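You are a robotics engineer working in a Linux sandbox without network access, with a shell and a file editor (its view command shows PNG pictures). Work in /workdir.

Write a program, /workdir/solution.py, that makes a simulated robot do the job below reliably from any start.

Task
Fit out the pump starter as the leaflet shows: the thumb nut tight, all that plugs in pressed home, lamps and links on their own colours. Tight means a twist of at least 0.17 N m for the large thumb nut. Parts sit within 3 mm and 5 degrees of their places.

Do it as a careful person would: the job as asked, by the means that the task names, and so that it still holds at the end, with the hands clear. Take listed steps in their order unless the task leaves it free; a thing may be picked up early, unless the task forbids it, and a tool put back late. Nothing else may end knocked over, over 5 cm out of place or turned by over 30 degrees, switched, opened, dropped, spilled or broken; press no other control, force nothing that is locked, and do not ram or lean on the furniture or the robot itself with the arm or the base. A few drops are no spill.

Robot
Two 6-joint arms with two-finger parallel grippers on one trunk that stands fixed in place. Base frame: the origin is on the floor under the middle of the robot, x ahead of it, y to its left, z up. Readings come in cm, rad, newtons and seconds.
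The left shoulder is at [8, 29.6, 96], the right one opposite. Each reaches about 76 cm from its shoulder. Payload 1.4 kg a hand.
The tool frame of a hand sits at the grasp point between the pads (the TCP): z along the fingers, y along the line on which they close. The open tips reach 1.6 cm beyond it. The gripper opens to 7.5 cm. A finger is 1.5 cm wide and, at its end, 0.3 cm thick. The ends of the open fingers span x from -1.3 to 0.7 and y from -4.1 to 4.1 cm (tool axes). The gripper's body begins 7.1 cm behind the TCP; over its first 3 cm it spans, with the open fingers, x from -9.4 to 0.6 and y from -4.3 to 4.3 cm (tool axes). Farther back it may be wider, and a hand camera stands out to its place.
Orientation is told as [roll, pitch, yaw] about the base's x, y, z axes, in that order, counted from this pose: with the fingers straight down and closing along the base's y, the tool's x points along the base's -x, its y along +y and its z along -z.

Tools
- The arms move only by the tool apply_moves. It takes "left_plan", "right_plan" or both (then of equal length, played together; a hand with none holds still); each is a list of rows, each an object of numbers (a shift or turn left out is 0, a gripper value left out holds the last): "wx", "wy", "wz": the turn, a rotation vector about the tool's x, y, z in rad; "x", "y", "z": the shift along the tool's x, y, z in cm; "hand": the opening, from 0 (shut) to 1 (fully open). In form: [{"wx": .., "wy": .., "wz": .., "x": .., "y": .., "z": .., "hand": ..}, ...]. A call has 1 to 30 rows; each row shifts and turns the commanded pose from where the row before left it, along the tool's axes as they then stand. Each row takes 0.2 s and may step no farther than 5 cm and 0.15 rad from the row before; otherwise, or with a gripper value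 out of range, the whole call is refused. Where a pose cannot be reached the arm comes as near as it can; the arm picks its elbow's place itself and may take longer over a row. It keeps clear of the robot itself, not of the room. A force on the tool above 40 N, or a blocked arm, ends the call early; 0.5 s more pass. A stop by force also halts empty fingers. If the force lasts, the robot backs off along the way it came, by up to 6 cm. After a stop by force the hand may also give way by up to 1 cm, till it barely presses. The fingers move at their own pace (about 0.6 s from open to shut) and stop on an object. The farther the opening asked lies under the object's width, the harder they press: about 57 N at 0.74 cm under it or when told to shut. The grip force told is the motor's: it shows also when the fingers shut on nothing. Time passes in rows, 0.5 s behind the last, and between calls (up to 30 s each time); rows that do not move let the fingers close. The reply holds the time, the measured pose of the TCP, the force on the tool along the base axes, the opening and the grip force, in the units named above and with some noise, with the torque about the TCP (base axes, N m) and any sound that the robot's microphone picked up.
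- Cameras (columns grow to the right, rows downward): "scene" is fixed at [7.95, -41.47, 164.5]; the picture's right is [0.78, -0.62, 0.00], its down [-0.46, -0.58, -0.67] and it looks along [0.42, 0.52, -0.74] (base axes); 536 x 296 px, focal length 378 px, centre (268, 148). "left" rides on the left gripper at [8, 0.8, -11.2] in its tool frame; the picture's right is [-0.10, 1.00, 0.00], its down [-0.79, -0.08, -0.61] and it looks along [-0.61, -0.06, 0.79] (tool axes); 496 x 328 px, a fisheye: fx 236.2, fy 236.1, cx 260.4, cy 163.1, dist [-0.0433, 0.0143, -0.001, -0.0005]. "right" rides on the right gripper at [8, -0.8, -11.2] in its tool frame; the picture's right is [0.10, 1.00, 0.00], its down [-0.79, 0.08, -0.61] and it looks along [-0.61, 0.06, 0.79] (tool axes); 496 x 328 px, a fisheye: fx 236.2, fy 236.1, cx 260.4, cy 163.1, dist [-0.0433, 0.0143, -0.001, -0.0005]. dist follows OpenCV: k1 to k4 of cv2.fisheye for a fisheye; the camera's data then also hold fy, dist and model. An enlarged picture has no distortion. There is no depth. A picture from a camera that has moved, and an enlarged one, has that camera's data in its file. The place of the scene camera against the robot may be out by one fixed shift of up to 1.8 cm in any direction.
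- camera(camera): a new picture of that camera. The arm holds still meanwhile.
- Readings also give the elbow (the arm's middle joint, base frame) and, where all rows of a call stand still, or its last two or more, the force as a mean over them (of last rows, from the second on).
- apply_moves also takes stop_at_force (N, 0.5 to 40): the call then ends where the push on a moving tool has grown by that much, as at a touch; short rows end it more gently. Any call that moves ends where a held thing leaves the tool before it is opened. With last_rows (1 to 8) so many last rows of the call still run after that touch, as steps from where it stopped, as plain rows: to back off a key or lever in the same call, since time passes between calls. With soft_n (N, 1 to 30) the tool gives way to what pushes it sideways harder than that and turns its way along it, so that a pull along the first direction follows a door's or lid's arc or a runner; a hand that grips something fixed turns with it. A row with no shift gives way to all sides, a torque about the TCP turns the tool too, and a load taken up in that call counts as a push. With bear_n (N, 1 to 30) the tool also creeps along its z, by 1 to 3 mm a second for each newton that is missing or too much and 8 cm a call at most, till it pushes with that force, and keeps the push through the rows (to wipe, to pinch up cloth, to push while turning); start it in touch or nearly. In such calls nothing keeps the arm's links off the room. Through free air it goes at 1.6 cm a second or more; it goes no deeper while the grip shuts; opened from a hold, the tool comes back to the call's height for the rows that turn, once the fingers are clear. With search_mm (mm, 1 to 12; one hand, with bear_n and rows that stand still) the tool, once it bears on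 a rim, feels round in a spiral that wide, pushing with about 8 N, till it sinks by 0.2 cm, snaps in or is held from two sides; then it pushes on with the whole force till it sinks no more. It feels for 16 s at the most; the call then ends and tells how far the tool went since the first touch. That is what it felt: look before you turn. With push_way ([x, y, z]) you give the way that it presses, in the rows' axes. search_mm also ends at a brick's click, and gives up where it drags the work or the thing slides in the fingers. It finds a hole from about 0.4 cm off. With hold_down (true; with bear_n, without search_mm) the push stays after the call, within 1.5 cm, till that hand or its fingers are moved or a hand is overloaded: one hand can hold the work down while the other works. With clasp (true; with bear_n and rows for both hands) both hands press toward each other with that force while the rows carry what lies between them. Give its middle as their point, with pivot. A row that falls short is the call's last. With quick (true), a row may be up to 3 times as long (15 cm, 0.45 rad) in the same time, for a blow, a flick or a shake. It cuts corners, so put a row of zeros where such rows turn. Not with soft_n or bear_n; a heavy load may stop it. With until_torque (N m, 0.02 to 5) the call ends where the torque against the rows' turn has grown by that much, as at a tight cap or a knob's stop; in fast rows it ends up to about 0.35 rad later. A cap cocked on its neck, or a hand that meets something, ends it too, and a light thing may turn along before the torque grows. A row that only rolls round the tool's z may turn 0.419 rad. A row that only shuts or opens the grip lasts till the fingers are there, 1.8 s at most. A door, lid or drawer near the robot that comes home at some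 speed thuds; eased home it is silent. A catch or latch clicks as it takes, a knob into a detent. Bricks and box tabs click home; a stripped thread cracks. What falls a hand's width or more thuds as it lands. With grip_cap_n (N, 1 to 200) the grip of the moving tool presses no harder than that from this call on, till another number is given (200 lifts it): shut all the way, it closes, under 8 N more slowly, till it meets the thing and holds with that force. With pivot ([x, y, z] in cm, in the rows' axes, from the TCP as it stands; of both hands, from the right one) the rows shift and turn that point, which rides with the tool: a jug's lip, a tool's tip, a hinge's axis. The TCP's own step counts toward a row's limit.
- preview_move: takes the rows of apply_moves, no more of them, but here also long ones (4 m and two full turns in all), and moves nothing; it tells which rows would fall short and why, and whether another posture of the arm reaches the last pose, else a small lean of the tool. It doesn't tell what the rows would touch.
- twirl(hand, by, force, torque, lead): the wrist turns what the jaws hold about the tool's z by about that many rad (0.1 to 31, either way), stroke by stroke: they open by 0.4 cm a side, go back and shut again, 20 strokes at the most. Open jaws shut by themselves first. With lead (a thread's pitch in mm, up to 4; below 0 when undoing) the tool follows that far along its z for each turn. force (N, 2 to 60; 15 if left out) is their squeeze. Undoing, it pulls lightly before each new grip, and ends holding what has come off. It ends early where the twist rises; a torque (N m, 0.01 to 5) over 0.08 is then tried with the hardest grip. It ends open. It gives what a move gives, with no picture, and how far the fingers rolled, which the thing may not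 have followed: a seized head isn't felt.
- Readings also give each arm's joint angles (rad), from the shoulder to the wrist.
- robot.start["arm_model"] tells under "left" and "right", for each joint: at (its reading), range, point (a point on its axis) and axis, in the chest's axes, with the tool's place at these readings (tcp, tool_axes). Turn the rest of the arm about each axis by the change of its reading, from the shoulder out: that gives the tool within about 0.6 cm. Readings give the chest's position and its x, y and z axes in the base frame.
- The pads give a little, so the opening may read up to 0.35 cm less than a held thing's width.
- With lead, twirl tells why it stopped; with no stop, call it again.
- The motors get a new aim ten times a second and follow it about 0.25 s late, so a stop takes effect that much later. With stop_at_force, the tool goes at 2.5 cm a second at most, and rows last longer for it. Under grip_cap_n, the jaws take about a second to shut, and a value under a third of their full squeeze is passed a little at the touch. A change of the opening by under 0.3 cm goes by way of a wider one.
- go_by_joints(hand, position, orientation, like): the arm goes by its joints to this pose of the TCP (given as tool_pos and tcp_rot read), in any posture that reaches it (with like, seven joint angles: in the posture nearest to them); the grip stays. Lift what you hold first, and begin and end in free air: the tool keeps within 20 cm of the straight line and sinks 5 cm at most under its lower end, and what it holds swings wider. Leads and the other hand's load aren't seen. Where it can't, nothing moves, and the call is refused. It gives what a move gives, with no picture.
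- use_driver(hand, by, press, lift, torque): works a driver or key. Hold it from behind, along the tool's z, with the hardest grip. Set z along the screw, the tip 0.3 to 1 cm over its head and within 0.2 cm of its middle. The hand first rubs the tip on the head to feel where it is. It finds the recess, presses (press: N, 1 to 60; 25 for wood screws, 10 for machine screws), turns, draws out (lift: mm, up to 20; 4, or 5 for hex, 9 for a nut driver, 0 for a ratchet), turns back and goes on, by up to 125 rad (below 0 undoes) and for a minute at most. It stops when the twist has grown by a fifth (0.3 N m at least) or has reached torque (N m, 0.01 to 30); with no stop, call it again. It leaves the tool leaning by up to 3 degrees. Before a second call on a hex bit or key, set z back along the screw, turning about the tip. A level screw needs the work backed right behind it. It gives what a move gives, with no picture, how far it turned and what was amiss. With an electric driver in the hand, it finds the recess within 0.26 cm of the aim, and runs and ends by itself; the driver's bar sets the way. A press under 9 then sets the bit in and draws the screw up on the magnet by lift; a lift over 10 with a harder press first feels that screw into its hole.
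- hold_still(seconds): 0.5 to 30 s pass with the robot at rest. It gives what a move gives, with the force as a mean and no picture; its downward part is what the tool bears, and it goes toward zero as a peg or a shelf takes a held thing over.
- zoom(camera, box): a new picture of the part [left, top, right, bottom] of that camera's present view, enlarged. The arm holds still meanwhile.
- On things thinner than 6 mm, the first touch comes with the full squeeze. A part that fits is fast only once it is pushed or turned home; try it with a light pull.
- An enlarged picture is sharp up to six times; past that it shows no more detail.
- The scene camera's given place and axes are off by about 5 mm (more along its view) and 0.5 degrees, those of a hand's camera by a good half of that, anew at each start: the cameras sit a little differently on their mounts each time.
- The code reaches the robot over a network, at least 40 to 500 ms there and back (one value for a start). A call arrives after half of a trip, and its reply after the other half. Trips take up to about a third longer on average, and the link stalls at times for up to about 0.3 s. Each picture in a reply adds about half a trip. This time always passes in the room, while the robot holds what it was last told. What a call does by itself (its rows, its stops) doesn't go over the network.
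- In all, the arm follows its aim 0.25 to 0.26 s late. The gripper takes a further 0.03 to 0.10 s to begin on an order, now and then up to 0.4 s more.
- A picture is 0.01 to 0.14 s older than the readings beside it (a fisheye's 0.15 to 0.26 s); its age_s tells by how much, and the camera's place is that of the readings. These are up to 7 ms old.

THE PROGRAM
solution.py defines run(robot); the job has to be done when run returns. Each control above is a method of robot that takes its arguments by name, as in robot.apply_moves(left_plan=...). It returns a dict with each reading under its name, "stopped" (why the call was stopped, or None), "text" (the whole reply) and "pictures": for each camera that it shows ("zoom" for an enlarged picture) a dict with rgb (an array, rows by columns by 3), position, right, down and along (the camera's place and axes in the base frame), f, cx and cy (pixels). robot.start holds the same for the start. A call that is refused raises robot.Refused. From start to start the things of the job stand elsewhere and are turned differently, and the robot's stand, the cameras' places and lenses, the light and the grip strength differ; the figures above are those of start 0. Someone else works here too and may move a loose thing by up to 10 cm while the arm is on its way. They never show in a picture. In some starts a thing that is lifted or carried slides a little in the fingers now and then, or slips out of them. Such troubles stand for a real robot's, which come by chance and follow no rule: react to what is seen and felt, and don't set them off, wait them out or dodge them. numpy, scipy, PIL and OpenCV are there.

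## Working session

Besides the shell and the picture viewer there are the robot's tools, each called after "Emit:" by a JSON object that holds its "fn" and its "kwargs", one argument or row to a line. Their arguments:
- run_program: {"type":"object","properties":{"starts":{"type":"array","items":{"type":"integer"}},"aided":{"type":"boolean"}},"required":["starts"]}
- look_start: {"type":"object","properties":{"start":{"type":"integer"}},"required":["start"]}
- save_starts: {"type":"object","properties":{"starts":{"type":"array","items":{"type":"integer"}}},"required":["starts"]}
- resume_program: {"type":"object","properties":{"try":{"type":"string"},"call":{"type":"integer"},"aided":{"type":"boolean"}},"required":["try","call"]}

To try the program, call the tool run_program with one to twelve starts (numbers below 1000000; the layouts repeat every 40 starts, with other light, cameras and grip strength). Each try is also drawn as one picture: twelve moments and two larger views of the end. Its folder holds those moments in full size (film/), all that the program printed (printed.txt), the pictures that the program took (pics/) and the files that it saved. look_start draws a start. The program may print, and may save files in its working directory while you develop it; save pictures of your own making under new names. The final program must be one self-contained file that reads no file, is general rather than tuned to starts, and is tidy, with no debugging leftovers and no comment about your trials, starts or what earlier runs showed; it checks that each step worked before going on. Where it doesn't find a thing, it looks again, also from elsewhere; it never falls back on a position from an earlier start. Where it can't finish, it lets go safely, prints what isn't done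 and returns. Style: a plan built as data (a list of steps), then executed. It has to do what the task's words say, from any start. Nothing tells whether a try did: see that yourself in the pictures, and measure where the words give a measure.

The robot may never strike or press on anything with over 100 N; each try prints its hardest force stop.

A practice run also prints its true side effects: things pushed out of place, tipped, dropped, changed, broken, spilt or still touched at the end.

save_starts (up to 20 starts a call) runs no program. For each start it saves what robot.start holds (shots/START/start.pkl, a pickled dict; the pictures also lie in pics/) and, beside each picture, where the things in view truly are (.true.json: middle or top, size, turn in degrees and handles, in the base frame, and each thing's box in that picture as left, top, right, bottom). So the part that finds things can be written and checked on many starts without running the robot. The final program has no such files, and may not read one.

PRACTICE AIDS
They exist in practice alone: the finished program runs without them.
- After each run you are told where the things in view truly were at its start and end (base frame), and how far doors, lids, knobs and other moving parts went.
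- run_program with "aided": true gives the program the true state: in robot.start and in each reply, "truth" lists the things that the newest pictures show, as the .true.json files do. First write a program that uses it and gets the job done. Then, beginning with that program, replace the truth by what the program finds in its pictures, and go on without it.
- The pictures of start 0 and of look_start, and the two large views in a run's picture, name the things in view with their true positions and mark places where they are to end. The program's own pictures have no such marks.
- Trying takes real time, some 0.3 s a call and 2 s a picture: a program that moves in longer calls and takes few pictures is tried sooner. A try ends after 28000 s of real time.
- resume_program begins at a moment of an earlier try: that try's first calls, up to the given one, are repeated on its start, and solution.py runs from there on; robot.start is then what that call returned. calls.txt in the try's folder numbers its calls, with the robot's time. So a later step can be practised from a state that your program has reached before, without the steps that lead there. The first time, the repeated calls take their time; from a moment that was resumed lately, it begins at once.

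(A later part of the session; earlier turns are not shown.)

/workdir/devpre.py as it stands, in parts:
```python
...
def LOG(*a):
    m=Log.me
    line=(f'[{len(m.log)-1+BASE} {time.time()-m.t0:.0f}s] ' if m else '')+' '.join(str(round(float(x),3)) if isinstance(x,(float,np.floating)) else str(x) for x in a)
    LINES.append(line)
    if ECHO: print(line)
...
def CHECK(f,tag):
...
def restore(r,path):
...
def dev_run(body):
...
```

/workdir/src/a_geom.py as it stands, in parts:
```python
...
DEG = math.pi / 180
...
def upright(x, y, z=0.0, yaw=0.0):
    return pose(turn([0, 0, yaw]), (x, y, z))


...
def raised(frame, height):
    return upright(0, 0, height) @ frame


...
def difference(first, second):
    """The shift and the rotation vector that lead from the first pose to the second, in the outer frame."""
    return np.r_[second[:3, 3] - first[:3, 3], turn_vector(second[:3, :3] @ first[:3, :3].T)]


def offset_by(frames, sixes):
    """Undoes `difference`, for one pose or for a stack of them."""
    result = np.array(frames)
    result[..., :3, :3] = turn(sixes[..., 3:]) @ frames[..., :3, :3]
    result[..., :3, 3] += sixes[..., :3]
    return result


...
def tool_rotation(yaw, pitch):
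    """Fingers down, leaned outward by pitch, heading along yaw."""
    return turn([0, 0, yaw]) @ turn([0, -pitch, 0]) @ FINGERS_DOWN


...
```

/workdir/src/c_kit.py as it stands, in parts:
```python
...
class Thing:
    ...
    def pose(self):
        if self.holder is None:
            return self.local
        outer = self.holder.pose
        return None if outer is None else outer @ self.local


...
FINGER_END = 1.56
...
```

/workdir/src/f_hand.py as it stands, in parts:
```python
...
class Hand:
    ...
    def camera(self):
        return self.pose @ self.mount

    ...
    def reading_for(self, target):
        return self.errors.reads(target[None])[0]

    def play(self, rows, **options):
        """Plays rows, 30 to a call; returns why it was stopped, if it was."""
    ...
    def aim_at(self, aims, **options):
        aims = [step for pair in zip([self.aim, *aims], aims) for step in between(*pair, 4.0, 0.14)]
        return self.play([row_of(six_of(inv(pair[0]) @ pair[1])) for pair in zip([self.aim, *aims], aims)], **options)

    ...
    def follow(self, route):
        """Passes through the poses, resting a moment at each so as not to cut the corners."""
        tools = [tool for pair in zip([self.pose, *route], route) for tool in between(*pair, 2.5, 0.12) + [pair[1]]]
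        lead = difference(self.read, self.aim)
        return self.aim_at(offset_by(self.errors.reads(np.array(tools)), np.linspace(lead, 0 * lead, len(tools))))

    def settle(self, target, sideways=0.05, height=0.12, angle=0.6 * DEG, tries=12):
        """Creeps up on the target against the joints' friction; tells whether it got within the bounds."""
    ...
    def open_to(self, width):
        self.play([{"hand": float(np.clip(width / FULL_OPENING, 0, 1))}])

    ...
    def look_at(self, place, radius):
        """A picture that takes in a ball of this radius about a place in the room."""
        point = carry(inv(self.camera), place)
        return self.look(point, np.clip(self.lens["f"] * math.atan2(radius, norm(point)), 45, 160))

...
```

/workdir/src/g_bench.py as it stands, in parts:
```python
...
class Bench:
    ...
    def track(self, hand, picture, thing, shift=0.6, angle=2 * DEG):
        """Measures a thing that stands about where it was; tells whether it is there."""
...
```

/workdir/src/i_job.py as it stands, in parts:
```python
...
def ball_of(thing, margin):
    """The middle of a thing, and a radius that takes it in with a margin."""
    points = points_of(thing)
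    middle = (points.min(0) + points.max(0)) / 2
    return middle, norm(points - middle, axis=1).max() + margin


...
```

```bash
cd /workdir; cat src/c_kit.py src/f_hand.py
```

```text
# ---------------------------------------------------------------- the kit and the gripper

PIN_LENGTH = 0.9
SOCKET_TOP = 2.46
TRAY_TOP = 1.4
PLATE_TOP = 1.19
CAP_HEIGHT = 6.6
STRAP_THICKNESS = 0.6
STUD = (4.6, 4.6)
STUD_TOP = 9.63

Pinch = namedtuple("Pinch", "centre axis width depths cost", defaults=[0.0])
Spin = namedtuple("Spin", "angle wider cost", defaults=[0.0, 0.0])


class Thing:
    """A rigid thing; `local` is its pose on its holder, or in the room if it stands on the table."""

    def __init__(self, name, body, holder=None, local=None):
        self.name, self.body, self.holder, self.local = name, body, holder, local

    @property
    def pose(self):
        if self.holder is None:
            return self.local
        outer = self.holder.pose
        return None if outer is None else outer @ self.local


class Part(Thing):
    """A thing to fit: `seat` is its place on the board, and it begins to engage `travel` above that."""

    def __init__(self, name, body, seat, travel, pinches, is_round, holder=None, local=None):
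        super().__init__(name, body, holder, local)
        self.seat, self.travel, self.pinches, self.is_round = seat, travel, pinches, is_round
        self.doubt, self.home = doubt_about(np.eye(4), 0.1, 1 * DEG), False
        self.set_down = self.take_up = [Spin(2 * math.pi * k / 36) for k in range(36 if is_round else 1)]


def is_long(thing):
    return isinstance(thing, Part) and radius_of(thing.body) > 4


def pins(places, radius):
    return [drum(x, y, radius, -PIN_LENGTH, 0.1, BRASS, 0.04) for x, y in places]


def make_capacitor(name, y, radius, colour):
    body = Body([drum(0, 0, radius, 0, CAP_HEIGHT, colour, 0.14), drum(0, 0, 0.34, 6.4, 7.3, SHINY, 0.1)])
    pinches = [Pinch((0, 0, z), LEFT, 2 * radius, (1.1,), cost) for z, cost in ((5.0, 0.0), (5.6, 0.4))]
    return Part(name, body, upright(STUD[0], y, PLATE_TOP), 1.8, pinches, True)


def make_strap(rest):
    rim = block(0, 0, 2.13, 8.73, 0, 1, WHITE, 0.0, 0.6).points[:20, :2]
    face = [Mark(at_height(rim, STRAP_THICKNESS - 0.02), UP, WHITE)]
    face += [circle_mark(0, y, STRAP_THICKNESS, radius) for y, radius in ((-3.2, 0.55), (0, 0.43), (3.2, 0.55))]
    body = Body([block(0, 0, 2.2, 8.8, 0, STRAP_THICKNESS, SHINY, 0.065, 0.64)], face)
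    body = joined(body, moved(Body([], face), pose(FINGERS_DOWN, STRAP_THICKNESS * UP)))
    pinches = [Pinch((0, 0, 0.3), turn([0, lean, 0]) @ AHEAD, 2.2 * math.cos(lean) + 0.6 * abs(math.sin(lean)),
                     np.array([0.3, 0.5, 0.7]) + 0.6 * abs(math.sin(lean)), (lean / (25 * DEG)) ** 2)
               for lean in np.array([-30, -25, -20, -15, -8, 0, 8, 15, 20, 25, 30]) * DEG]
    pinches.append(Pinch((0, 0, STRAP_THICKNESS), AHEAD, 2.2, (0.06, 0.13, 0.2), 0.5))
    seat = upright(*STUD, PLATE_TOP + CAP_HEIGHT)
    strap = Part("strap", body, seat, STUD_TOP - seat[2, 3], pinches, False, rest, upright(0, 0, 1.7))
    # Met askew, the loose strap turns into line with the pads as they close.
    strap.take_up = [Spin(skew, 2.2 / math.cos(skew) - 2.2 + 1.5 * abs(math.tan(skew)), (skew / (30 * DEG)) ** 2)
                     for skew in np.arange(-60, 61, 10) * DEG]
    return strap


def make_nut():
    body = Body([drum(0, 0, 1.19, 0.37, 1.4, BRASS, 0.08), drum(0, 0, 0.85, 0, 0.42, BRASS, 0.02)],
                [circle_mark(0, 0, 1.4, 0.32)])
    seat = upright(*STUD, PLATE_TOP + CAP_HEIGHT + STRAP_THICKNESS)
    return Part("thumb nut", body, seat, STUD_TOP - seat[2, 3],
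                [Pinch((0, 0, 1.05), LEFT, 2.38, (0.3, 0.45))], True)


def make_fuse(name, y, tray, slot):
    body = Body([block(0, 0, 5.0, 2.2, 0, 1.215, WHITE, 0.21), block(0, 0, 3.81, 1.61, 1.1, 3.01, WHITE, 0.31),
                 *pins([(-1.6, 0), (1.6, 0)], 0.17)])
    pinches = [Pinch((0, 0, 2.2), LEFT, 1.61, (0.4, 0.6, 0.8)), Pinch((0, 0, 2.2), AHEAD, 3.81, (0.4, 0.6), 1.0)]
    return Part(name, body, upright(3.79, y, SOCKET_TOP), PIN_LENGTH, pinches, False,
                tray, upright(3.61, slot, TRAY_TOP))


def make_relay(name, y, tray, slot):
    label = Mark(np.array([[-1.08, -1.11, 1.18], [-1.08, 1.11, 1.18], [-1.08, 1.11, 2.81], [-1.08, -1.11, 2.81]]),
                 -AHEAD, WHITE)
    body = Body([block(0, 0, 2.2, 2.8, 0, 0.7, BLACK, 0.08), block(0, 0, 2.16, 2.73, 0.45, 3.52, ORANGE, 0.25),
                 *pins([(x, y) for x in (-0.55, 0.55) for y in (-0.8, 0.8)], 0.14)], [label])
    pinches = [Pinch((0, 0, 2.3), axis, width, (0.9,)) for axis, width in ((LEFT, 2.73), (AHEAD, 2.16))]
    return Part(name, body, upright(-1.6, y, SOCKET_TOP), PIN_LENGTH, pinches, False,
                tray, upright(-4.2, slot, TRAY_TOP))


def make_lamp(name, colour, y, tray, slot):
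    dome = lathe(0, 0, [(0.77, 0.8), (0.77, 2.0), (0.665, 2.43), (0.43, 2.575)], colour)
    body = Body([drum(0, 0, 0.9, 0, 0.8, SHINY, 0.05), dome, *pins([(0, 0)], 0.4)])
    return Part(name, body, upright(-2.19, y, SOCKET_TOP), PIN_LENGTH,
                [Pinch((0, 0, 1.65), LEFT, 1.54, (0.35, 0.5, 0.65))], True, tray, upright(3.0, slot, TRAY_TOP))


def make_link(name, colour, y, tray, slot):
    body = Body([block(0, 0, 1.18, 3.0, 0, 1.2, colour, 0.14), block(0, 0, 1.14, 2.17, 1.1, 2.41, colour, 0.18),
                 *pins([(0, -0.95), (0, 0.95)], 0.2)])
    pinches = [Pinch((0, 0, 1.6), AHEAD, 1.16, (0.6, 0.8)), Pinch((0, 0, 0.85), LEFT, 3.0, (0.15, 0.3, 0.45), 0.3)]
    return Part(name, body, upright(-5.9, y, SOCKET_TOP), PIN_LENGTH, pinches, False,
                tray, upright(-3.0, slot, TRAY_TOP))


def make_kit():
    """The board, the trays and the parts, by name."""
    fuse_block = Thing("fuse block", Body([block(0, 0, 15.0, 11.2, 0, TRAY_TOP, WOOD, 0.11, 0.27)]))
    lamp_block = Thing("lamp block", Body([block(0, 0, 10.4, 14.0, 0, TRAY_TOP, WOOD, 0.11, 0.27)]))
    rest = Thing("strap rest", Body([block(0, 0, 4.83, 9.97, 0, 0.68, WOOD, 0.02, 0.17),
                                     *(block(0, y, 4.58, 0.82, 0.58, 1.7, WOOD, 0.08) for y in (-1.7, 1.7))]))
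    fuses = [make_fuse("first fuse carrier", -4.2, fuse_block, -2.8),
             make_fuse("second fuse carrier", -8.6, fuse_block, 2.8)]
    relays = [make_relay("first relay", 3.2, fuse_block, -2.8), make_relay("second relay", 8.4, fuse_block, 2.8)]
    lamps = [make_lamp("green lamp", GREEN, -9.39, lamp_block, 4.4),
             make_lamp("yellow lamp", YELLOW, -5.49, lamp_block, -4.4),
             make_lamp("red lamp", RED, -1.59, lamp_block, 0.0)]
    links = [make_link("blue link", BLUE, -4.19, lamp_block, 0.0),
             make_link("yellow link", YELLOW, 1.01, lamp_block, 4.6),
             make_link("red link", RED, 6.2, lamp_block, -4.6)]
    solids = [block(0, 0, 15.6, 23.58, 0.61, PLATE_TOP, PLATE, 0.14, 0.7),
              drum(STUD[0], 7.8, 2.27, 1.16, 3.0, BLACK, 0.12), drum(STUD[0], 1.4, 2.025, 1.16, 3.0, BLACK, 0.12),
              drum(*STUD, 0.29, PLATE_TOP, STUD_TOP, SHINY, 0.1)]
    solids += [block(*p.seat[:2, 3], 5.73, 2.58, 1.16, SOCKET_TOP, WHITE, 0.125) for p in fuses]
    solids += [block(*p.seat[:2, 3], 2.55, 3.15, 1.16, SOCKET_TOP, BLACK, 0.125) for p in relays]
    solids += [drum(*p.seat[:2, 3], 1.23, 1.16, SOCKET_TOP, p.body.solids[1].colour, 0.125) for p in lamps]
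    solids += [block(*p.seat[:2, 3], 1.67, 3.56, 1.16, SOCKET_TOP, p.body.solids[0].colour, 0.125) for p in links]
    things = [Thing("board", Body(solids)), fuse_block, lamp_block, rest,
              make_capacitor("start capacitor", 7.8, 2.0, BLACK), make_capacitor("run capacitor", 1.4, 1.75, WHITE),
              make_strap(rest), make_nut(), *fuses, *relays, *lamps, *links]
    return {thing.name: thing for thing in things}


FINGER_END = 1.56
FINGER_TIP = [(0.48, 0.05, 1.51), (0.48, 0.25, 1.51), (-0.55, 0.05, 1.51), (-0.55, 0.25, 1.51)]
FINGER_KINK = [(0.51, 0.06, -1.21), (0.51, 0.72, -1.21), (-1.66, 0.04, 0.27), (-1.66, 0.29, 0.27)]
FINGER_ROOT = [(0.52, 0.35, -4.5), (0.52, 2.09, -4.5), (-5.96, 0.32, -4.5), (-5.96, 1.27, -4.5)]
FINGER_BASE = [(0.52, 0.45, -7.1), (0.52, 2.9, -7.1), (-8.4, 0.45, -7.1), (-8.4, 2.9, -7.1)]
PALM = Body([block(-4.4, 0, 10.0, 9.6, -10.1, -7.1, BLACK), drum(-4.4, 0, 3.6, -21.0, -10.1, BLACK)])
CAMERA_STALK = Body([Solid(np.r_[block(8.4, 0, 2.6, 4.2, -13.2, -10.4, BLACK).points,
                                 block(-1, 0, 2.0, 3.0, -18.5, -16.0, BLACK).points], BLACK)])


def fingers_at(width):
    """Both fingers in the tool frame; their outline is exact near the tips only."""
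    pieces = [(FINGER_TIP + FINGER_KINK, True), (FINGER_KINK + FINGER_ROOT, True), (FINGER_ROOT + FINGER_BASE, False)]
    return Body([Solid((np.array(points) + [0, width / 2, 0]) * [1, side, 1], BLACK, 0.05, outlined)
                 for side in (1, -1) for points, outlined in pieces])


# ---------------------------------------------------------------- one hand: moves and pictures

FULL_OPENING = 7.5
STEADY_REACH = 3.0
ROW_KEYS = ("x", "y", "z", "wx", "wy", "wz")


def row_of(six):
    return dict(zip(ROW_KEYS, map(float, six)))


class Hand:
    """Moves one tool by true poses, and takes pictures with its camera."""

    def __init__(self, robot, side):
        self.robot, self.side = robot, side
        self.arm = Arm(robot.start, side)
        self.errors = PoseErrors(self.arm)
        self.lens = robot.start["pictures"][side]
        self.note(robot.start)
        self.mount = self.told_mount = inv(self.read) @ camera_pose(self.lens)
        self.aim, self.gain = self.read, np.ones(3)
        self.parked = self.still = False

    def note(self, reply):
        self.reply = reply
        self.read, self.width = read_pose(reply, self.side), reply[self.side + "_width"]

    @property
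    def pose(self):
        return self.errors.true(self.read)

    @property
    def camera(self):
        return self.pose @ self.mount

    @property
    def force(self):
        return np.array(self.reply.get(self.side + "_mean force", self.reply[self.side + "_force"]))

    def reading_for(self, target):
        return self.errors.reads(target[None])[0]

    def play(self, rows, **options):
        """Plays rows, 30 to a call; returns why it was stopped, if it was."""
        self.parked = self.still = False
        if self.arm.slack(self.read[None])[0][0] < STEADY_REACH:
            rows = rows + [{}] * 3
        for first in range(0, len(rows), 30):
            self.note(self.robot.apply_moves(**{self.side + "_plan": rows[first:first + 30]}, **options))
            if self.reply["stopped"]:
                self.aim = self.read
                return self.reply["stopped"]
            for row in rows[first:first + 30]:
                self.aim = self.aim @ nudge([row.get(key, 0.0) for key in ROW_KEYS])
        return None

    def aim_at(self, aims, **options):
        aims = [step for pair in zip([self.aim, *aims], aims) for step in between(*pair, 4.0, 0.14)]
        return self.play([row_of(six_of(inv(pair[0]) @ pair[1])) for pair in zip([self.aim, *aims], aims)], **options)

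    def shift(self, six, step=1.0, **options):
        """Moves the aim by a shift and a rotation vector, both along the room's axes."""
        return self.aim_at(between(self.aim, offset_by(self.aim, six), step, 0.12), **options)

    def move(self, target, step=1.0, **options):
        return self.shift(difference(self.read, self.reading_for(target)), step, **options)

    def follow(self, route):
        """Passes through the poses, resting a moment at each so as not to cut the corners."""
        tools = [tool for pair in zip([self.pose, *route], route) for tool in between(*pair, 2.5, 0.12) + [pair[1]]]
        lead = difference(self.read, self.aim)
        return self.aim_at(offset_by(self.errors.reads(np.array(tools)), np.linspace(lead, 0 * lead, len(tools))))

    def settle(self, target, sideways=0.05, height=0.12, angle=0.6 * DEG, tries=12):
        """Creeps up on the target against the joints' friction; tells whether it got within the bounds."""
        goal, start, asked = self.reading_for(target), self.read, np.zeros(6)
        for _ in range(tries):
            error = difference(self.read, goal)
            if norm(error[:2]) < sideways and abs(error[2]) < height and norm(error[3:]) < angle:
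                return True
            if norm((asked - difference(start, self.read))[:3]) > 2.0:
                break
            step = error * (0.5 + 0.4 * min(1.0, norm(error[:3])))
            asked += step
            if self.shift(step):
                break
        return False

    def shoulder_way(self):
        """Where the tool goes for each cm that the shoulder alone lowers it."""
        way = self.arm.jacobians(self.read[None])[0][0, :3, 1]
        return way / -way[2]

    def swing(self, rise, step):
        """Rises or sinks by the shoulder alone, the other joints staying stuck, till it is there or is held up."""
        start, way = self.read[:3, 3], self.shoulder_way()
        for _ in range(8):
            gone = self.read[:3, 3] - start
            if gone[2] / rise >= 1 or rise < 0 and (gone + gone[2] * way)[:2] @ unit(start - self.arm.base)[:2] > 0.12:
                break
            self.aim_at([self.arm.bent(self.aim, np.array([0, -math.copysign(step, rise), 0, 0, 0, 0]))])

    def bear(self, base, point, force, torque=(0, 0, 0)):
        """Aims so far beyond `base`, an aim that exerts nothing, that the tool pushes with this force."""
        aim = self.arm.bent(base, self.arm.give(self.read, point, force, torque))
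        return self.aim_at(between(self.aim, aim, 1.2, 0.05))

    def rest(self):
        """Waits till the arm has stopped swinging."""
        for _ in range(0 if self.still else 5):
            before = self.read
            self.note(self.robot.hold_still(seconds=0.5))
            self.still = norm(difference(before, self.read)[:3]) < 0.08
            if self.still:
                break

    def open_to(self, width):
        self.play([{"hand": float(np.clip(width / FULL_OPENING, 0, 1))}])

    def look(self, point, half):
        """An enlarged picture about a point of the camera frame, `half` pixels of the lens to each side."""
        lens, sideways = self.lens, max(norm(point[:2]), 1e-6)
        angle = math.atan2(sideways, point[2])
        bent = angle * (1 + sum(k * angle ** (2 * n + 2) for n, k in enumerate(lens["dist"])))
        middle = np.array([lens["cx"], lens["cy"]]) + lens["f"] * bent * np.asarray(point[:2]) / sideways
        middle = np.clip(middle, half, np.array(lens["rgb"].shape[1::-1]) - half)
        box = [int(value) for value in np.r_[middle - half, middle + half]]
        self.rest()
        return Picture(self.robot.zoom(camera=self.side, box=box)["pictures"]["zoom"], self.gain)

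    def look_at(self, place, radius):
        """A picture that takes in a ball of this radius about a place in the room."""
        point = carry(inv(self.camera), place)
        return self.look(point, np.clip(self.lens["f"] * math.atan2(radius, norm(point)), 45, 160))

    def gripper_view(self):
        """The gripper's bodies with their poses in the camera frame."""
        return [(fingers_at(self.width), inv(self.mount)), (PALM, inv(self.mount))]

    def find_mount(self):
        """Measures from the fingertips how the camera really sits on the gripper."""
        doubt = doubt_about(self.mount, 0.3, 0.3 * DEG)
        for width, half in ((FULL_OPENING, 85), (3.0, 48)):
            self.open_to(width)
            picture = self.look(carry(inv(self.mount), (0, 0, 0.3)), half)
            fit = fit_pose(picture, fingers_at(self.width), inv(self.mount), doubt, strides=(8, 6, 4, 2, 1, 1))
            LOG("mount", self.side, round(fit.quality, 2), fit.count, six_of(inv(self.told_mount) @ inv(fit.pose)))  # DEV
            if fit.quality > 0.45:
                self.mount, doubt = inv(fit.pose), 4 * fit.doubt + doubt_about(np.eye(4), 0.02, 0.03 * DEG)
        self.open_to(FULL_OPENING)
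```

```bash
cd /workdir; cat src/g_bench.py src/h_plan.py; cat devpre.py build.py L
```

```text
# ---------------------------------------------------------------- what is where

CELL = 0.2
GRID_ORIGIN = np.array([5.0, -60.0])
GRID_SHAPE = (500, 600)
GOOD_FIT = 0.5
LOOKOUTS = [("left", 34, 20, 0), ("right", 34, -10, 0), ("left", 38, 26, 15), ("right", 40, -16, -5),
            ("left", 40, 12, -12), ("right", 38, -4, 15), ("left", 30, 16, 0), ("right", 30, -14, -15)]


def cells_of(points):
    cells = ((points[..., :2] - GRID_ORIGIN) / CELL + 0.5).astype(np.int32)
    return np.clip(cells[..., 0], 0, GRID_SHAPE[0] - 1), np.clip(cells[..., 1], 0, GRID_SHAPE[1] - 1)


def disc(radius):
    size = 2 * round(radius / CELL) + 1
    return cv2.getStructuringElement(cv2.MORPH_ELLIPSE, (size, size))


def levelled(frame, like):
    """The frame set down the way that `like` rests, keeping its own place and heading."""
    change = frame[:3, :3] @ like[:3, :3].T
    heading = math.atan2(change[1, 0] - change[0, 1], change[0, 0] + change[1, 1])
    return pose(turn([0, 0, heading]) @ like[:3, :3], np.r_[frame[:2, 3], like[2, 3]])


class Bench:
    """The things on the table as last seen, and the ways of seeing them."""

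    def __init__(self, robot):
        self.things = make_kit()
        self.board = self.things["board"]
        self.hands = {side: Hand(robot, side) for side in ("left", "right")}
        self.table_votes = np.zeros(GRID_SHAPE, np.float32)

    @property
    def level(self):
        return self.board.local[2, 3]

    def riders(self, thing):
        return [other for other in self.things.values() if other.holder is thing]

    def assembly(self, thing):
        return joined(thing.body, *(moved(rider.body, rider.local) for rider in self.riders(thing)))

    def known(self, *without):
        return [thing for thing in self.things.values() if thing not in without and thing.pose is not None]

    def surroundings(self, hand, *without):
        """Whatever else the hand's camera may see, with poses in the camera frame."""
        cam_room = inv(hand.camera)
        return [(thing.body, cam_room @ thing.pose) for thing in self.known(*without)] + hand.gripper_view()

    def fit(self, hand, picture, thing, guess, shift, angle, strides=COARSE):
        """Fits a thing, with all that is on it, near a pose in the room; the doubts count along the room's axes."""
        doubt = doubt_about(pose(guess[:3, :3].T), shift, angle)
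        return fit_surely(picture, self.assembly(thing), inv(hand.camera) @ guess, doubt,
                          self.surroundings(hand, thing, *self.riders(thing)), strides)

    def accept(self, hand, thing, fit, like, expected=False):
        """Places a thing that rests like the given pose, and learns from it where the hand truly is."""
        seen = levelled(hand.camera @ fit.pose, like)
        change = difference(seen, like)
        expected = expected and norm(change[:2]) < 2.5 and abs(change[5]) < 6 * DEG
        shift, yaw = (5.0, 1.0) if not expected else (0.0, 0.0) if thing is self.board else (0.5, 3 * DEG)
        doubt = 4 * fit.doubt + doubt_about(pose(seen[:3, :3].T), [shift, shift, 0.03], [0.1 * DEG, 0.1 * DEG, yaw])
        lever = adjoint(hand.mount @ fit.pose)
        hand.errors.learn(hand.read, (like if expected else seen) @ inv(hand.mount @ fit.pose), lever @ doubt @ lever.T)
        if shift:
            thing.local = levelled(hand.camera @ fit.pose, like)

    def track(self, hand, picture, thing, shift=0.6, angle=2 * DEG):
        """Measures a thing that stands about where it was; tells whether it is there."""
        for strides in (COARSE, (16, 12, 8) + COARSE):
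            fit = self.fit(hand, picture, thing, thing.local, [shift, shift, 0.6 * shift], [angle, angle, 2 * angle], strides)
            LOG("track", hand.side, thing.name, round(fit.quality, 2), fit.count, difference(thing.local, hand.camera @ fit.pose))  # DEV
            SHOW([picture], self.assembly(thing), fit, self.surroundings(hand, thing, *self.riders(thing)), thing.name)  # DEV
            if fit.quality > GOOD_FIT and fit.count > 12:
                self.accept(hand, thing, fit, thing.local, True)
                return True
            shift *= 2
        return False

    def prominence(self, hand, picture, thing):
        """How many samples of a thing's edges should show in the picture; none if most of it is out of sight."""
        body, frame = self.assembly(thing), inv(hand.camera) @ thing.pose
        count = len(visible_edges(picture, body, frame, self.surroundings(hand, thing, *self.riders(thing))).points)
        whole = len(body_edges(body, inv(frame)[:3, 3], 7.0 / picture.f).points)
        return count if count > 20 and count > min(0.6 * whole, 0.15 * whole + 90) else 0

    def review(self, hand, picture):
        """Measures again all that should show in the picture, and looks for what is not where it was."""
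        placed = [thing for thing in self.things.values() if thing.holder is None and thing.local is not None]
        for count, thing in sorted(((self.prominence(hand, picture, t), t) for t in placed), key=lambda item: -item[0]):
            if count and not self.track(hand, picture, thing) and thing is not self.board:
                thing.local = None
        for thing in self.missing():
            self.search(hand, picture, thing)

    def missing(self):
        return [thing for thing in self.things.values() if thing.holder is None and thing.local is None]

    def search(self, hand, picture, thing):
        """Looks for a thing anywhere on the table in one picture; tells whether it was found."""
        body = self.assembly(thing)
        hidden = covered(picture, self.surroundings(hand, thing, *self.riders(thing)), 0.15)
        rests = yaws(1 if getattr(thing, "is_round", False) else int(18 + 3.5 * radius_of(body)))
        unsure = not hand.errors.sightings
        levels = [self.level] if self.board.local is not None else hand.arm.base[2] - np.arange(13, 32, 6)
        guesses = sorted((guess for level in levels
                          for guess in search_plane(picture, hand.camera, body, rests, level, hidden)),
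                         key=lambda guess: -guess[0])[:4]
        shift, angle = (2.5, 5 * DEG) if unsure else ([1, 1, 0.3], np.array([0.7, 0.7, 8]) * DEG)
        fits = [(self.fit(hand, picture, thing, guess, shift, angle, (4, 3, 2, 2, 1, 1)), score, guess)
                for score, guess in guesses if score > 0.5]
        LOG("search", hand.side, thing.name, [(round(float(s), 2), round(float(f.quality), 2), f.count, g[:3, 3].round(1).tolist()) for f, s, g in fits])  # DEV
        fits = [entry for entry in fits if entry[0].quality > GOOD_FIT and entry[0].count > 8]
        if not fits:
            return False
        fit, _, guess = max(fits, key=lambda entry: entry[0].quality + entry[1])
        if thing.name == "strap rest" and guess[0, 0] < 0:
            fit, guess = fit._replace(pose=fit.pose @ yaws(2)[1]), guess @ yaws(2)[1]
        SHOW([picture], body, fit, self.surroundings(hand, thing, *self.riders(thing)), thing.name)  # DEV
        if self.board.local is None:
            seen = hand.pose @ hand.mount @ fit.pose
            tilt = turn_vector(levelled(seen, guess)[:3, :3] @ seen[:3, :3].T)
            seen = offset_by(hand.pose, np.r_[0, 0, 0, tilt]) @ hand.mount @ fit.pose
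            guess = raised(guess, seen[2, 3] - guess[2, 3])
            thing.local = levelled(seen, guess)
        if thing is self.board and unsure:
            lever = adjoint(hand.mount @ fit.pose)
            hand.errors.learn(hand.read, thing.local @ inv(hand.mount @ fit.pose), 4 * lever @ fit.doubt @ lever.T)
        else:
            self.accept(hand, thing, fit, guess)
        return True

    def balance(self, hand, picture):
        """Sets the hand's colour gains by the table, which fills most of the upper part of a lookout's picture."""
        rgb = picture.smooth[:picture.size[1] // 2:3, ::3].reshape(-1, 3)
        features = colour_features(rgb) * [1, 1, 0.25]
        middle = np.median(features, 0)
        for _ in range(4):
            near = norm(features - middle, axis=1) < 0.08
            middle = np.median(features[near], 0) if near.any() else middle
        hand.gain = TABLE_RGB / np.median(rgb[near] if near.any() else rgb, 0)
        picture.set_gain(hand.gain)

    def map_table(self, hand, picture):
        grid = np.stack(np.meshgrid(*map(np.arange, GRID_SHAPE), indexing="ij"), -1) * CELL + GRID_ORIGIN
        pixels = picture.pixels(carry(inv(hand.camera), np.dstack([grid, np.full(GRID_SHAPE, self.level)])))
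        self.table_votes = np.maximum(self.table_votes, sample(picture.material(TABLE, 2.0), pixels) * picture.shows(pixels))

    def table_area(self):
        """The cells inside the outline of all that was seen as table top."""
        bare = cv2.morphologyEx((self.table_votes > 0.5).astype(np.uint8), cv2.MORPH_OPEN, disc(1.0))
        outline = max(cv2.findContours(bare, cv2.RETR_EXTERNAL, cv2.CHAIN_APPROX_SIMPLE)[0], key=cv2.contourArea)
        return cv2.fillConvexPoly(np.zeros_like(bare), cv2.convexHull(outline), 1)

    def take_stock(self, hand):
        """From a lookout: measures the board and whatever else is in view."""
        picture = hand.look(np.array([0, -0.18, 1.0]), 120)
        if not hand.errors.sightings:
            self.balance(hand, picture)
            if not self.search(hand, picture, self.board):
                return
        self.review(hand, picture)
        self.map_table(hand, picture)


# ---------------------------------------------------------------- room to move, and ways to hold a part

def skin(body, spacing):
    """Points all over the body's solids, about `spacing` apart."""
    found = []
    for solid in body.solids:
        for corners in solid.points[ConvexHull(solid.points).simplices]:
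            count = math.ceil(norm(corners - np.roll(corners, 1, 0), axis=1).max() / spacing * 2)
            low, high = np.triu_indices(count + 1)
            found.append(np.c_[low, high - low, count - high] / count @ corners)
    points = np.concatenate(found)
    return points[np.unique((points / spacing).round(), axis=0, return_index=True)[1]]


def gripper_probes():
    """Points on the gripper: x, y, z, 1, the share of the opening by which they move, and a margin."""
    fingers = fingers_at(0)
    fingers = np.r_[np.concatenate([solid.points for solid in fingers.solids]), skin(fingers, 0.8)]
    bulk = skin(joined(PALM, CAMERA_STALK), 1.9)
    return np.r_[np.c_[fingers, np.ones(len(fingers)), np.sign(fingers[:, 1]) / 2, np.clip(-0.1 * fingers[:, 2], 0, 1)],
                 np.c_[bulk, np.tile([1, 0, 0.8], (len(bulk), 1))]]


PROBES = gripper_probes()
LINE_OF_SIGHT = np.linspace([8, 0, -11.2, 1, 0, 0], [2.2, 0, 0.2, 1, 0, 0], 14)


def probe_places(tools, widths, probes=PROBES):
    frames = np.concatenate([tools[:, :3], tools[:, :3, 1:2] * np.reshape(widths, (-1, 1, 1))], 2)
    return (np.float32(frames).reshape(-1, 5) @ np.float32(probes[:, :5]).T).reshape(len(tools), 3, -1).transpose(0, 2, 1)


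class Terrain:
    """The height of whatever stands on the table, grown sideways by several radii."""
    RADII = (0.0, 0.2, 0.4, 0.8, 1.2, 2.0)

    def __init__(self, ground, things):
        heights = ground.copy()
        for thing in things:
            for solid in thing.body.solids:
                points = carry(thing.pose, solid.points)
                slim = np.ptp(points[:, :2], axis=0).max() < 0.45 and np.ptp(points[:, 2]) > 2
                flat = (points[:, None, :2] + ring_of(0, 0, solid.bevel + 0.3 * slim, 8)).reshape(-1, 2)
                outline = cv2.convexHull(((flat - GRID_ORIGIN)[:, ::-1] * 16 / CELL).astype(np.int32))
                patch = cv2.fillConvexPoly(np.zeros(GRID_SHAPE, np.uint8), outline, 1, shift=4)
                heights[patch > 0] = np.maximum(heights[patch > 0], points[:, 2].max() + solid.bevel)
        self.layers = np.dstack([cv2.dilate(heights, disc(radius)) for radius in self.RADII])

    def clearance(self, tools, widths, probes=PROBES):
        """For each tool pose, how far the probes stay from everything; below zero where they cut in."""
        gaps = []
        for first in range(0, len(tools), 500):
            points = probe_places(tools[first:first + 500], np.broadcast_to(widths, len(tools))[first:first + 500], probes)
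            above = points[..., 2:] - self.layers[cells_of(points)]
            aside = np.hypot(np.maximum(above[..., 1:], 0), np.float32(self.RADII[1:]) - CELL / 2)
            aside[above[..., 1:] >= above[..., :-1]] = np.inf
            gaps.append((np.minimum(above[..., 0], aside.min(-1)) - probes[:, 5]).min(1))
        return np.concatenate(gaps)


Grasps = namedtuple("Grasps", "tools widths costs")


def grasps_of(part):
    """All tool poses in the part's frame at which only the pads touch it."""
    found = []
    for pinch in part.pinches:
        for axis in [pinch.axis] if part.is_round else [pinch.axis, -pinch.axis]:
            down = unit(axis * axis[2] - UP)
            for angle in np.arange(-180, 180, 5) * DEG:
                rotation = np.c_[np.cross(axis, down), axis, down] @ turn([0, angle, 0])
                found += [(pose(rotation, pinch.centre - rotation[:, 2] * (FINGER_END - depth)), pinch.width,
                           pinch.cost + 0.6 * (max(pinch.depths) - depth)) for depth in pinch.depths]
    tools, widths, costs = map(np.array, zip(*found))
    free = np.ones(len(tools), bool)
    for sink in (0, 0.12):
        points = probe_places(raised(tools, -sink), widths + 0.1 + sink)
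        free &= (np.min([solid.gap(points) for solid in part.body.solids], 0) > 0.3 * PROBES[:, 5] - 0.03).all(1)
    return Grasps(tools[free], widths[free], costs[free])


def resting_poses(part):
    """The ways in which the part can lie on a level plane, its middle above the origin."""
    points = np.concatenate([(solid.points[:, None] + solid.bevel * np.r_[np.eye(3), -np.eye(3)]).reshape(-1, 3)
                             for solid in part.body.solids])
    sizes = [ConvexHull(solid.points).volume for solid in part.body.solids]
    middle = np.average([solid.centre for solid in part.body.solids], 0, sizes)
    planes, found = ConvexHull(points).equations, []
    for plane in planes:
        normal, height = plane[:3], -(plane[:3] @ middle + plane[3])
        stands = (planes[:, :3] @ (middle + height * normal) + planes[:, 3]).max() < 1e-3
        same = (abs(normal[2] - other[2]) < 0.2 if part.is_round else normal @ other > 0.9 for other, _ in found)
        if stands and not any(same):
            rotation = Rotation.align_vectors([-UP], [normal])[0].as_matrix()
            found.append((normal, pose(rotation, height * UP - rotation @ middle)))
    return [frame for _, frame in found]


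def strain(hand, tools):
    """How awkward each true tool pose is for the arm; inf beyond its reach."""
    reach, spare = hand.arm.slack(hand.errors.reads(tools, 2))
    cost = 6 * np.exp(-np.maximum(reach, 0) / 1.3) + 2 * np.exp(-8 * np.maximum(spare, 0))
    return np.where((reach > 0.5) & (spare > 0.06), cost, np.inf)


def stance_costs(hand, terrain, tools, openings, lift):
    """The cost of working at each tool pose, with each of its openings, coming down from `lift` above it."""
    tilts = np.arccos(np.clip(-tools[:, 2, 2], -1, 1))
    costs = np.where(tilts < 75 * DEG, (tilts / (60 * DEG)) ** 2, np.inf)
    for height in (0, lift):
        alive = np.isfinite(costs)
        if alive.any():
            costs[alive] += strain(hand, raised(tools[alive], height)) / 2
    gaps = np.where(np.isfinite(costs), np.inf, 0)
    for widths in openings:
        alive = gaps > 0.05
        if alive.any():
            gaps[alive] = np.minimum(gaps[alive], terrain.clearance(tools[alive], widths[alive]))
    costs += np.where(gaps > 0.05, 4 * np.maximum(0.8 - gaps, 0) ** 2, np.inf)
    alive = np.isfinite(costs)
    if alive.any():
        costs[alive] += np.clip(0.3 - 0.5 * terrain.clearance(tools[alive], 0, LINE_OF_SIGHT), 0, 1)
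    return costs


def best_stances(hand, terrain, frame, spins, grasps, lift, wanted=True):
    """For each wanted grasp of a part at this pose: the cost of the best stance, and which spin gives it."""
    angles, wider, costs = np.transpose(spins)
    level_enough = wider[:, None] * np.abs(grasps.tools[:, 2, 1]) < 0.08
    spin, grasp = np.nonzero(level_enough & wanted)
    costs = np.where(level_enough & wanted, costs[:, None], np.inf)
    if len(spin):
        tools = frame @ np.array([upright(0, 0, 0, angle) for angle in angles])[spin] @ grasps.tools[grasp]
        openings = [grasps.widths[grasp] + share * (1.0 + wider[spin]) for share in ((1, 0.6, 0.2) if wider.any() else (1,))]
        costs[spin, grasp] += stance_costs(hand, terrain, tools, openings, lift)
    return costs.min(0), costs.argmin(0)


Move = namedtuple("Move", "cost hand stance swivel width opening")
Stop = namedtuple("Stop", "place lift onward")


class Route:
    """Finds the grasps that take a part to its seat, if need be by way of places where it is taken anew."""
    REGRASP = 1.5

    def __init__(self, part, hands, terrain, seat, stopovers):
        self.part, self.hands, self.terrain, self.stopovers = part, hands, terrain, stopovers
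        self.grasps = grasps_of(part)
        self.stops = [Stop(seat, part.travel, 0.0)]

    def stances(self, frame, spins, lift, wanted):
        """Costs and spins, with a row for each hand and a column for each grasp."""
        wanted = np.broadcast_to(wanted, (len(self.hands), len(self.grasps.costs)))
        found = [best_stances(hand, self.terrain, frame, spins, self.grasps, lift, row)
                 for hand, row in zip(self.hands, wanted)]
        return [np.array(field) for field in zip(*found)]

    def onward(self, wanted=True):
        return self.grasps.costs + np.min([self.stances(stop.place, self.part.set_down, stop.lift + 1.5, wanted)[0]
                                           + stop.onward for stop in self.stops], 0)

    def deepen(self):
        """Allows for one more change of grasp."""
        onward = self.onward()
        costs = [(self.stances(place, self.part.take_up, 3.0, np.isfinite(onward))[0] + onward).min()
                 for place in self.stopovers]
        self.stops[1:] = [Stop(place, 0.0, cost + self.REGRASP)
                          for place, cost in zip(self.stopovers, costs) if np.isfinite(cost)]

    def taking(self, changes=3):
        """How to take the part from where it lies."""
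        first, spins = self.stances(self.part.pose, self.part.take_up, 3.0, True)
        total = first + self.onward(np.isfinite(first))
        for _ in range(changes):
            if total.min() < (4 if len(self.stops) == 1 else np.inf) or not np.isfinite(first).any():
                break
            self.deepen()
            total = first + self.onward(np.isfinite(first))
        side, best = np.unravel_index(total.argmin(), total.shape)
        spin, width = self.part.take_up[spins[side, best]], self.grasps.widths[best]
        swivel = upright(0, 0, 0, spin.angle)
        return Move(total.min(), self.hands[side], swivel @ self.grasps.tools[best], swivel, width, width + 1.0 + spin.wider)

    def placing(self, changes=3):
        """Where to put the part as it now sits in the fingers, and with which spin."""
        part, hand = self.part, self.part.holder
        grasp = Grasps(inv(part.local)[None], np.array([hand.width]), np.zeros(1))
        for _ in range(changes + 1):
            found = [best_stances(hand, self.terrain, stop.place, part.set_down, grasp, stop.lift + 1.5)
                     for stop in self.stops]
            total = [cost[0] + stop.onward for (cost, _), stop in zip(found, self.stops)]
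            best = int(np.argmin(total))
            LOG("placing", best, total[best], len(total))  # DEV
            if np.isfinite(total[best]):
                return self.stops[best], upright(0, 0, 0, part.set_down[found[best][1][0]].angle)
            self.deepen()
        raise Trouble("there is no place for it as it sits in the fingers")


def find_path(hand, terrain, target, probes):
    """Tool poses to pass through on the way to the target, clear of everything and within reach."""
    def detour(frame, lift, pull):
        return upright(*(pull * unit(hand.arm.base[:2] - frame[:2, 3])), lift) @ frame

    start, best = hand.pose, (np.inf, None)
    halfway = (start[:3, 3] + target[:3, 3]) / 2 - hand.arm.base
    heading = math.atan2(halfway[1], halfway[0])
    home = upright(*hand.arm.base[:2], 0, heading) @ pose(tool_rotation(0, 25 * DEG), (40, 0, hand.arm.base[2]))
    routes = [[target]]
    for lift, pull in itertools.product((2, 5, 9, 13), (0, 2, 5, 10)):
        highest = max(start[2, 3], target[2, 3])
        for rises in ((lift, lift), (lift - 2 + highest - start[2, 3], lift - 2 + highest - target[2, 3])):
            out, back = detour(start, rises[0], pull), detour(target, rises[1], pull)
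            routes += [[out, back, target]] + [[out, home, back, target]] * (pull in (0, 5))
    wanted = np.minimum(terrain.clearance(np.array([start, target]), hand.width, probes) - 0.2, 2.0)
    for route in routes:
        tools = np.array([step for pair in zip([start, *route], route) for step in between(*pair, 1.5, 0.12)])
        way = np.cumsum(norm(np.diff(np.r_[start[None], tools][:, :3, 3], axis=0), axis=1))
        cost = 0.02 * way[-1] + 0.005 * len(tools) + 0.1 * len(route)
        if cost < best[0]:
            cost += strain(hand, tools).mean() / 2
        if cost < best[0]:
            room = np.minimum(2.0, np.minimum(wanted[0] + 0.25 * way, wanted[1] + 0.25 * (way[-1] - way)))
            cost += 3 * np.maximum(room - terrain.clearance(tools, hand.width, probes), 0).max()
        if cost < best[0]:
            best = cost, route
    if best[1] is None:
        raise Trouble("the arm has no way there")
    LOG("path", hand.side, len(best[1]), round(best[0], 2))  # DEV
    return best[1]


import pickle, time, traceback
np.set_printoptions(suppress=True,precision=3,linewidth=200)
class Log:
    me=None
    def __init__(s,robot):
        Log.me=s; s.r=robot; s.start=robot.start; s.Refused=robot.Refused; s.log=[('start',{},s.slim(robot.start))]; s.t0=time.time(); s.shown=0; s.pics=0
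    def slim(s,r):
        d={k:v for k,v in r.items() if k not in('pictures',)}
        d['pictures']={c:{k:v for k,v in p.items() if k!='rgb'} for c,p in r.get('pictures',{}).items()}
        return d
    def __getattr__(s,n):
        def f(**k):
            r=getattr(s.r,n)(**k); s.log.append((n,k,s.slim(r)))
            if r.get('stopped'): LOG('STOPPED',r['stopped'])
            extra=[l for l in r['text'].split('\n') if n!='zoom' and not l.startswith(('clock','left_','right_','chest','left joints','right joints','stops so far'))]
            if extra: LOG('SAID',extra)
            return r
        return f
    def save(s): pickle.dump(s.log,open('log.pkl','wb')); pickle.dump(COLOURS,open('colours.pkl','wb'))
LINES=[]
def LOG(*a):
    m=Log.me
    line=(f'[{len(m.log)-1+BASE} {time.time()-m.t0:.0f}s] ' if m else '')+' '.join(str(round(float(x),3)) if isinstance(x,(float,np.floating)) else str(x) for x in a)
    LINES.append(line)
    if ECHO: print(line)
ECHO=False
def overlay(pc,items,others=(),scale=1):
    im=cv2.resize(pc.rgb,None,fx=scale,fy=scale,interpolation=cv2.INTER_CUBIC)
    for body,T in items:
        e=visible_edges(pc,body,T,others,6.)
        if not len(e.points): continue
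        _,px,n=project_edges(pc,e,T); d,w=find_edges(pc,px,n,e.colours,1)
        for p,dd,ww in zip(px,d,w):
            cv2.circle(im,tuple(np.round(((p+.5)*scale-.5)*8).astype(int)),6,(0,255,0) if abs(dd)<1.8 and ww>.12 else (255,0,255),-1,cv2.LINE_AA,3)
    return im
SHOWING=True; COLOURS=[]
def SHOW(pictures,body,fit,others,name):
    m=Log.me
    if m and SHOWING:
        m.shown+=1
        if fit.quality>.68:
            pc=pictures[0]; u=np.stack(np.meshgrid(np.arange(2,pc.size[0],4),np.arange(2,pc.size[1],4)),-1); sh=u.shape[:2]; u=u.reshape(-1,2)
            rays=unit(np.c_[(u-pc.centre)/pc.f,np.ones(len(u))]); dep,lab=first_hits([(body,fit.pose)],np.zeros(3),rays)
            lab[first_hits(others,np.zeros(3),rays,.4)[0]<dep-.5]=-1
            L=lab.reshape(sh).astype(np.float32); k=np.ones((3,3)); ok=((cv2.erode(L,k)==L)&(cv2.dilate(L,k)==L)).ravel()&(lab>=0)
            idx=pc.index[u[:,1],u[:,0]]
            for c in np.unique(lab[ok]): COLOURS.append((name,int(c),np.random.permutation(idx[ok&(lab==c)])[:150].astype(np.int32)))
        cv2.imwrite(f'fit_{len(m.log)-1+BASE:04d}_{name.replace(" ","_")}.jpg',overlay(pictures[0],[(body,fit.pose)],others)[...,::-1],[1,88])
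BASE=0
def CHECK(f,tag):
    m=Log.me
    if not m: return
    n=len(m.log)-1+BASE
    def hn(h): return None if h is None else h.side if isinstance(h,Hand) else h.name
    st={'start':getattr(f,'start0',m.start),'things':{k:(hn(t.holder),t.local,getattr(t,'doubt',None),getattr(t,'home',False)) for k,t in f.things.items()},'votes':f.table_votes.astype(np.float16),
        'hands':{s:{k:v for k,v in h.__dict__.items() if k not in('robot','arm','errors','lens','reply')}|{'sightings':h.errors.sightings,'reply':m.slim(h.reply)} for s,h in f.hands.items()}}
    pickle.dump(st,open(f'state_{n:04d}.pkl','wb')); LOG('CHECK',tag,n)
    open('lines.txt','w').write('\n'.join(LINES)+'\n')
def restore(r,path):
    global BASE
    st=pickle.load(open(path,'rb')); BASE=int(path[-8:-4]); r.start=st['start']; f=Fitter(r); f.start0=st['start']
    for k,(h,l,*more) in st['things'].items():
        f.things[k].doubt,f.things[k].home=more or (doubt_about(np.eye(4),.1,DEG),h=='board')
        if h=='board' and f.things[k].home: l=f.things[k].seat
        f.things[k].holder=None if h is None else f.hands.get(h) or f.things[h]; f.things[k].local=l
    f.table_votes=st['votes'].astype(np.float32)
    for s,d in st['hands'].items():
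        h=f.hands[s]; si=d.pop('sightings'); h.__dict__.update(d)
        if si:
            h.errors.sightings=si[:-1]; rd,e,db=si[-1]; true=offset_by(rd,e); lv=inv(adjoint(pose(true[:3,:3])))
            h.errors.learn(rd.copy(),true,lv@(db-PoseErrors.NOISE)@lv.T)
    return f
def dev_run(body):
    def run(robot):
        r=Log(robot)
        try: body(r)
        except Exception: LOG(traceback.format_exc()); print(traceback.format_exc().strip().split("\n")[-1][-100:])
        finally:
            r.save(); open('lines.txt','w').write('\n'.join(LINES)+'\n')
    return run
import sys,glob,re
src=''.join(open(f).read() for f in sorted(glob.glob('/workdir/src/[a-y]_*.py')))
if len(sys.argv)>1:
    src+='\n\n'+open('/workdir/devpre.py').read()+'\n'+''.join(open(f).read() for f in sys.argv[1:])
else:
    src=''.join(l for l in src.splitlines(True) if not l.rstrip().endswith('# DEV'))
compile(src,'s','exec');open('/workdir/solution.py','w').write(src)
#!/bin/bash
# L run start [grep pattern]
grep -vE "^ |^Trace|^$|SAID ..stops so far: [0-9]+..$" runs/$(printf %03d $1)_start$2/lines.txt | grep -E "${3:-.}" | sed -E 's/ +/ /g; s/\[ /[/g; s/ \]/]/g; s/ [0-9]+s\]/]/; s/([^0-9])0\./\1\./g; s/np.float64//g' | cut -c1-${W:-190}
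```

```bash
cd /workdir; sed -i 's/^STUD_TOP = 9.63/STUD_TOP = 9.3/' src/c_kit.py
cat > x3.py <<'EOF'
def body(r):
    f=restore(r,'/workdir/runs/018_start7/state_0567.pkl'); p=f.things['thumb nut']; h=f.hands['left']
    seat=f.board.pose@p.seat; rad=math.atan2(*(seat[:3,3]-h.arm.base)[[1,0]])
    R=tool_rotation(0,55*DEG); grasp=pose(R,np.array([0,0,1.05])-R[:,2]*(FINGER_END-.42))
    ht=.1
    tool=lambda a,ht:raised(seat,ht)@upright(0,0,0,rad+a*DEG)@grasp
    for k,cap in enumerate([20]*7+[10,14,20,28,40,57]):
        h.play([{'hand':4.2/7.5}],grip_cap_n=cap)
        h.follow([tool(-40,ht+.7),tool(0,ht+.8),tool(45,ht+.6)])
        p.holder,p.local=f.board,raised(p.seat,ht)
        h.settle(tool(45,ht),.2,.2,2*DEG)
        if k%2==0:
            pc=h.look_at(*ball_of(p,5.5)); f.track(h,pc,f.board)
            fit=f.fit(h,pc,p,p.pose,[.03,.03,.15],.3*DEG); e=difference(seat,h.camera@fit.pose); LOG('nut',fit.quality,e[:3]); ht=e[2]
            h.settle(tool(45,ht),.12,.15,1.5*DEG)
        lead=difference(h.read,h.aim)
        h.open_to(0); T=[]
        for a in (30,15,0,-15,-30,-45):
            aims=[offset_by(h.reading_for(tool(b,ht-.025*(45-b)/90)),lead) for b in np.linspace(a+15,a,4)[1:]]
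            h.aim_at(aims)
            T+=[round(h.reply['left_torque'][2],2),round(difference(tool(a,ht),h.pose)[5],3)]
        LOG('stroke',k,cap,h.width,h.reply['left_grip_force'],[float(t) for t in T],h.force,difference(tool(-45,ht),h.pose)[:3])
        ht=max(ht-.025,0)
        if k in(2,6): CHECK(f,'s')
run=dev_run(body)
EOF
python build.py x3.py
```

```text
(no output)
```

Emit:
{"fn": "resume_program", "kwargs": {
  "try": "018_start7",
  "call": 567
}}

```text
start 7: the program ran to its end; ended at 1075 s after 188 calls; force stops 0; side effects: ps nut is still touched; picture: runs/019_start7/film.png
truly, at the start (base frame, cm): start capacitor middle [64.1, 33.6, 77.6], turned -103.0 degrees; run capacitor middle [62.0, 22.5, 77.6], turned -64.0 degrees; capacitor strap middle [70.0, -17.3, 76.0], turned -77.0 degrees; fuse carrier middle [52.1, 28.7, 76.5], turned -117.0 degrees; plug-in relay middle [45.1, 32.2, 76.7], turned -117.0 degrees; fuse carrier middle [49.6, 23.7, 76.5], turned -117.0 degrees; plug-in relay middle [42.6, 27.2, 76.7], turned -117.0 degrees; red pilot lamp middle [51.7, -15.4, 76.3], turned -95.0 degrees; red link plug middle [45.3, -19.5, 76.2], turned -95.0 degrees; yellow pilot lamp middle [51.3, -19.8, 76.3], turned -95.0 degrees; yellow link plug middle [46.1, -10.4, 76.2], turned -95.0 degrees; green pilot lamp middle [52.0, -11.1, 76.3], turned -95.0 degrees; blue link plug middle [45.7, -14.9, 76.2], turned -95.0 degrees; large thumb nut middle [66.8, -6.7, 74.7], turned -70.0 degrees; fuse block middle [47.6, 27.8, 74.7], turned -117.0 degrees; lamp block middle [48.7, -15.2, 74.7], turned -95.0 degrees
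truly, at the end (base frame, cm): start capacitor middle [65.1, 15.8, 78.8], turned -153.0 degrees; run capacitor middle [65.1, 9.4, 78.8], turned -156.0 degrees; capacitor strap middle [65.1, 12.6, 82.1], turned -88.0 degrees; fuse carrier middle [52.1, 28.7, 76.5], turned -117.0 degrees; plug-in relay middle [45.1, 32.2, 76.7], turned -117.0 degrees; fuse carrier middle [49.6, 23.7, 76.5], turned -117.0 degrees; plug-in relay middle [42.6, 27.2, 76.7], turned -117.0 degrees; red pilot lamp middle [51.7, -15.4, 76.3], turned -95.0 degrees; red link plug middle [45.3, -19.5, 76.2], turned -95.0 degrees; yellow pilot lamp middle [51.3, -19.8, 76.3], turned -95.0 degrees; yellow link plug middle [46.1, -10.4, 76.2], turned -95.0 degrees; green pilot lamp middle [52.0, -11.1, 76.3], turned -95.0 degrees; blue link plug middle [45.7, -14.9, 76.2], turned -95.0 degrees; large thumb nut middle [65.1, 12.6, 83.1], turned -107.0 degrees; pump starter leaflet middle [81.4, 13.4, 87.3], turned -93.0 degrees; fuse block middle [47.6, 27.8, 74.7], turned -117.0 degrees
```

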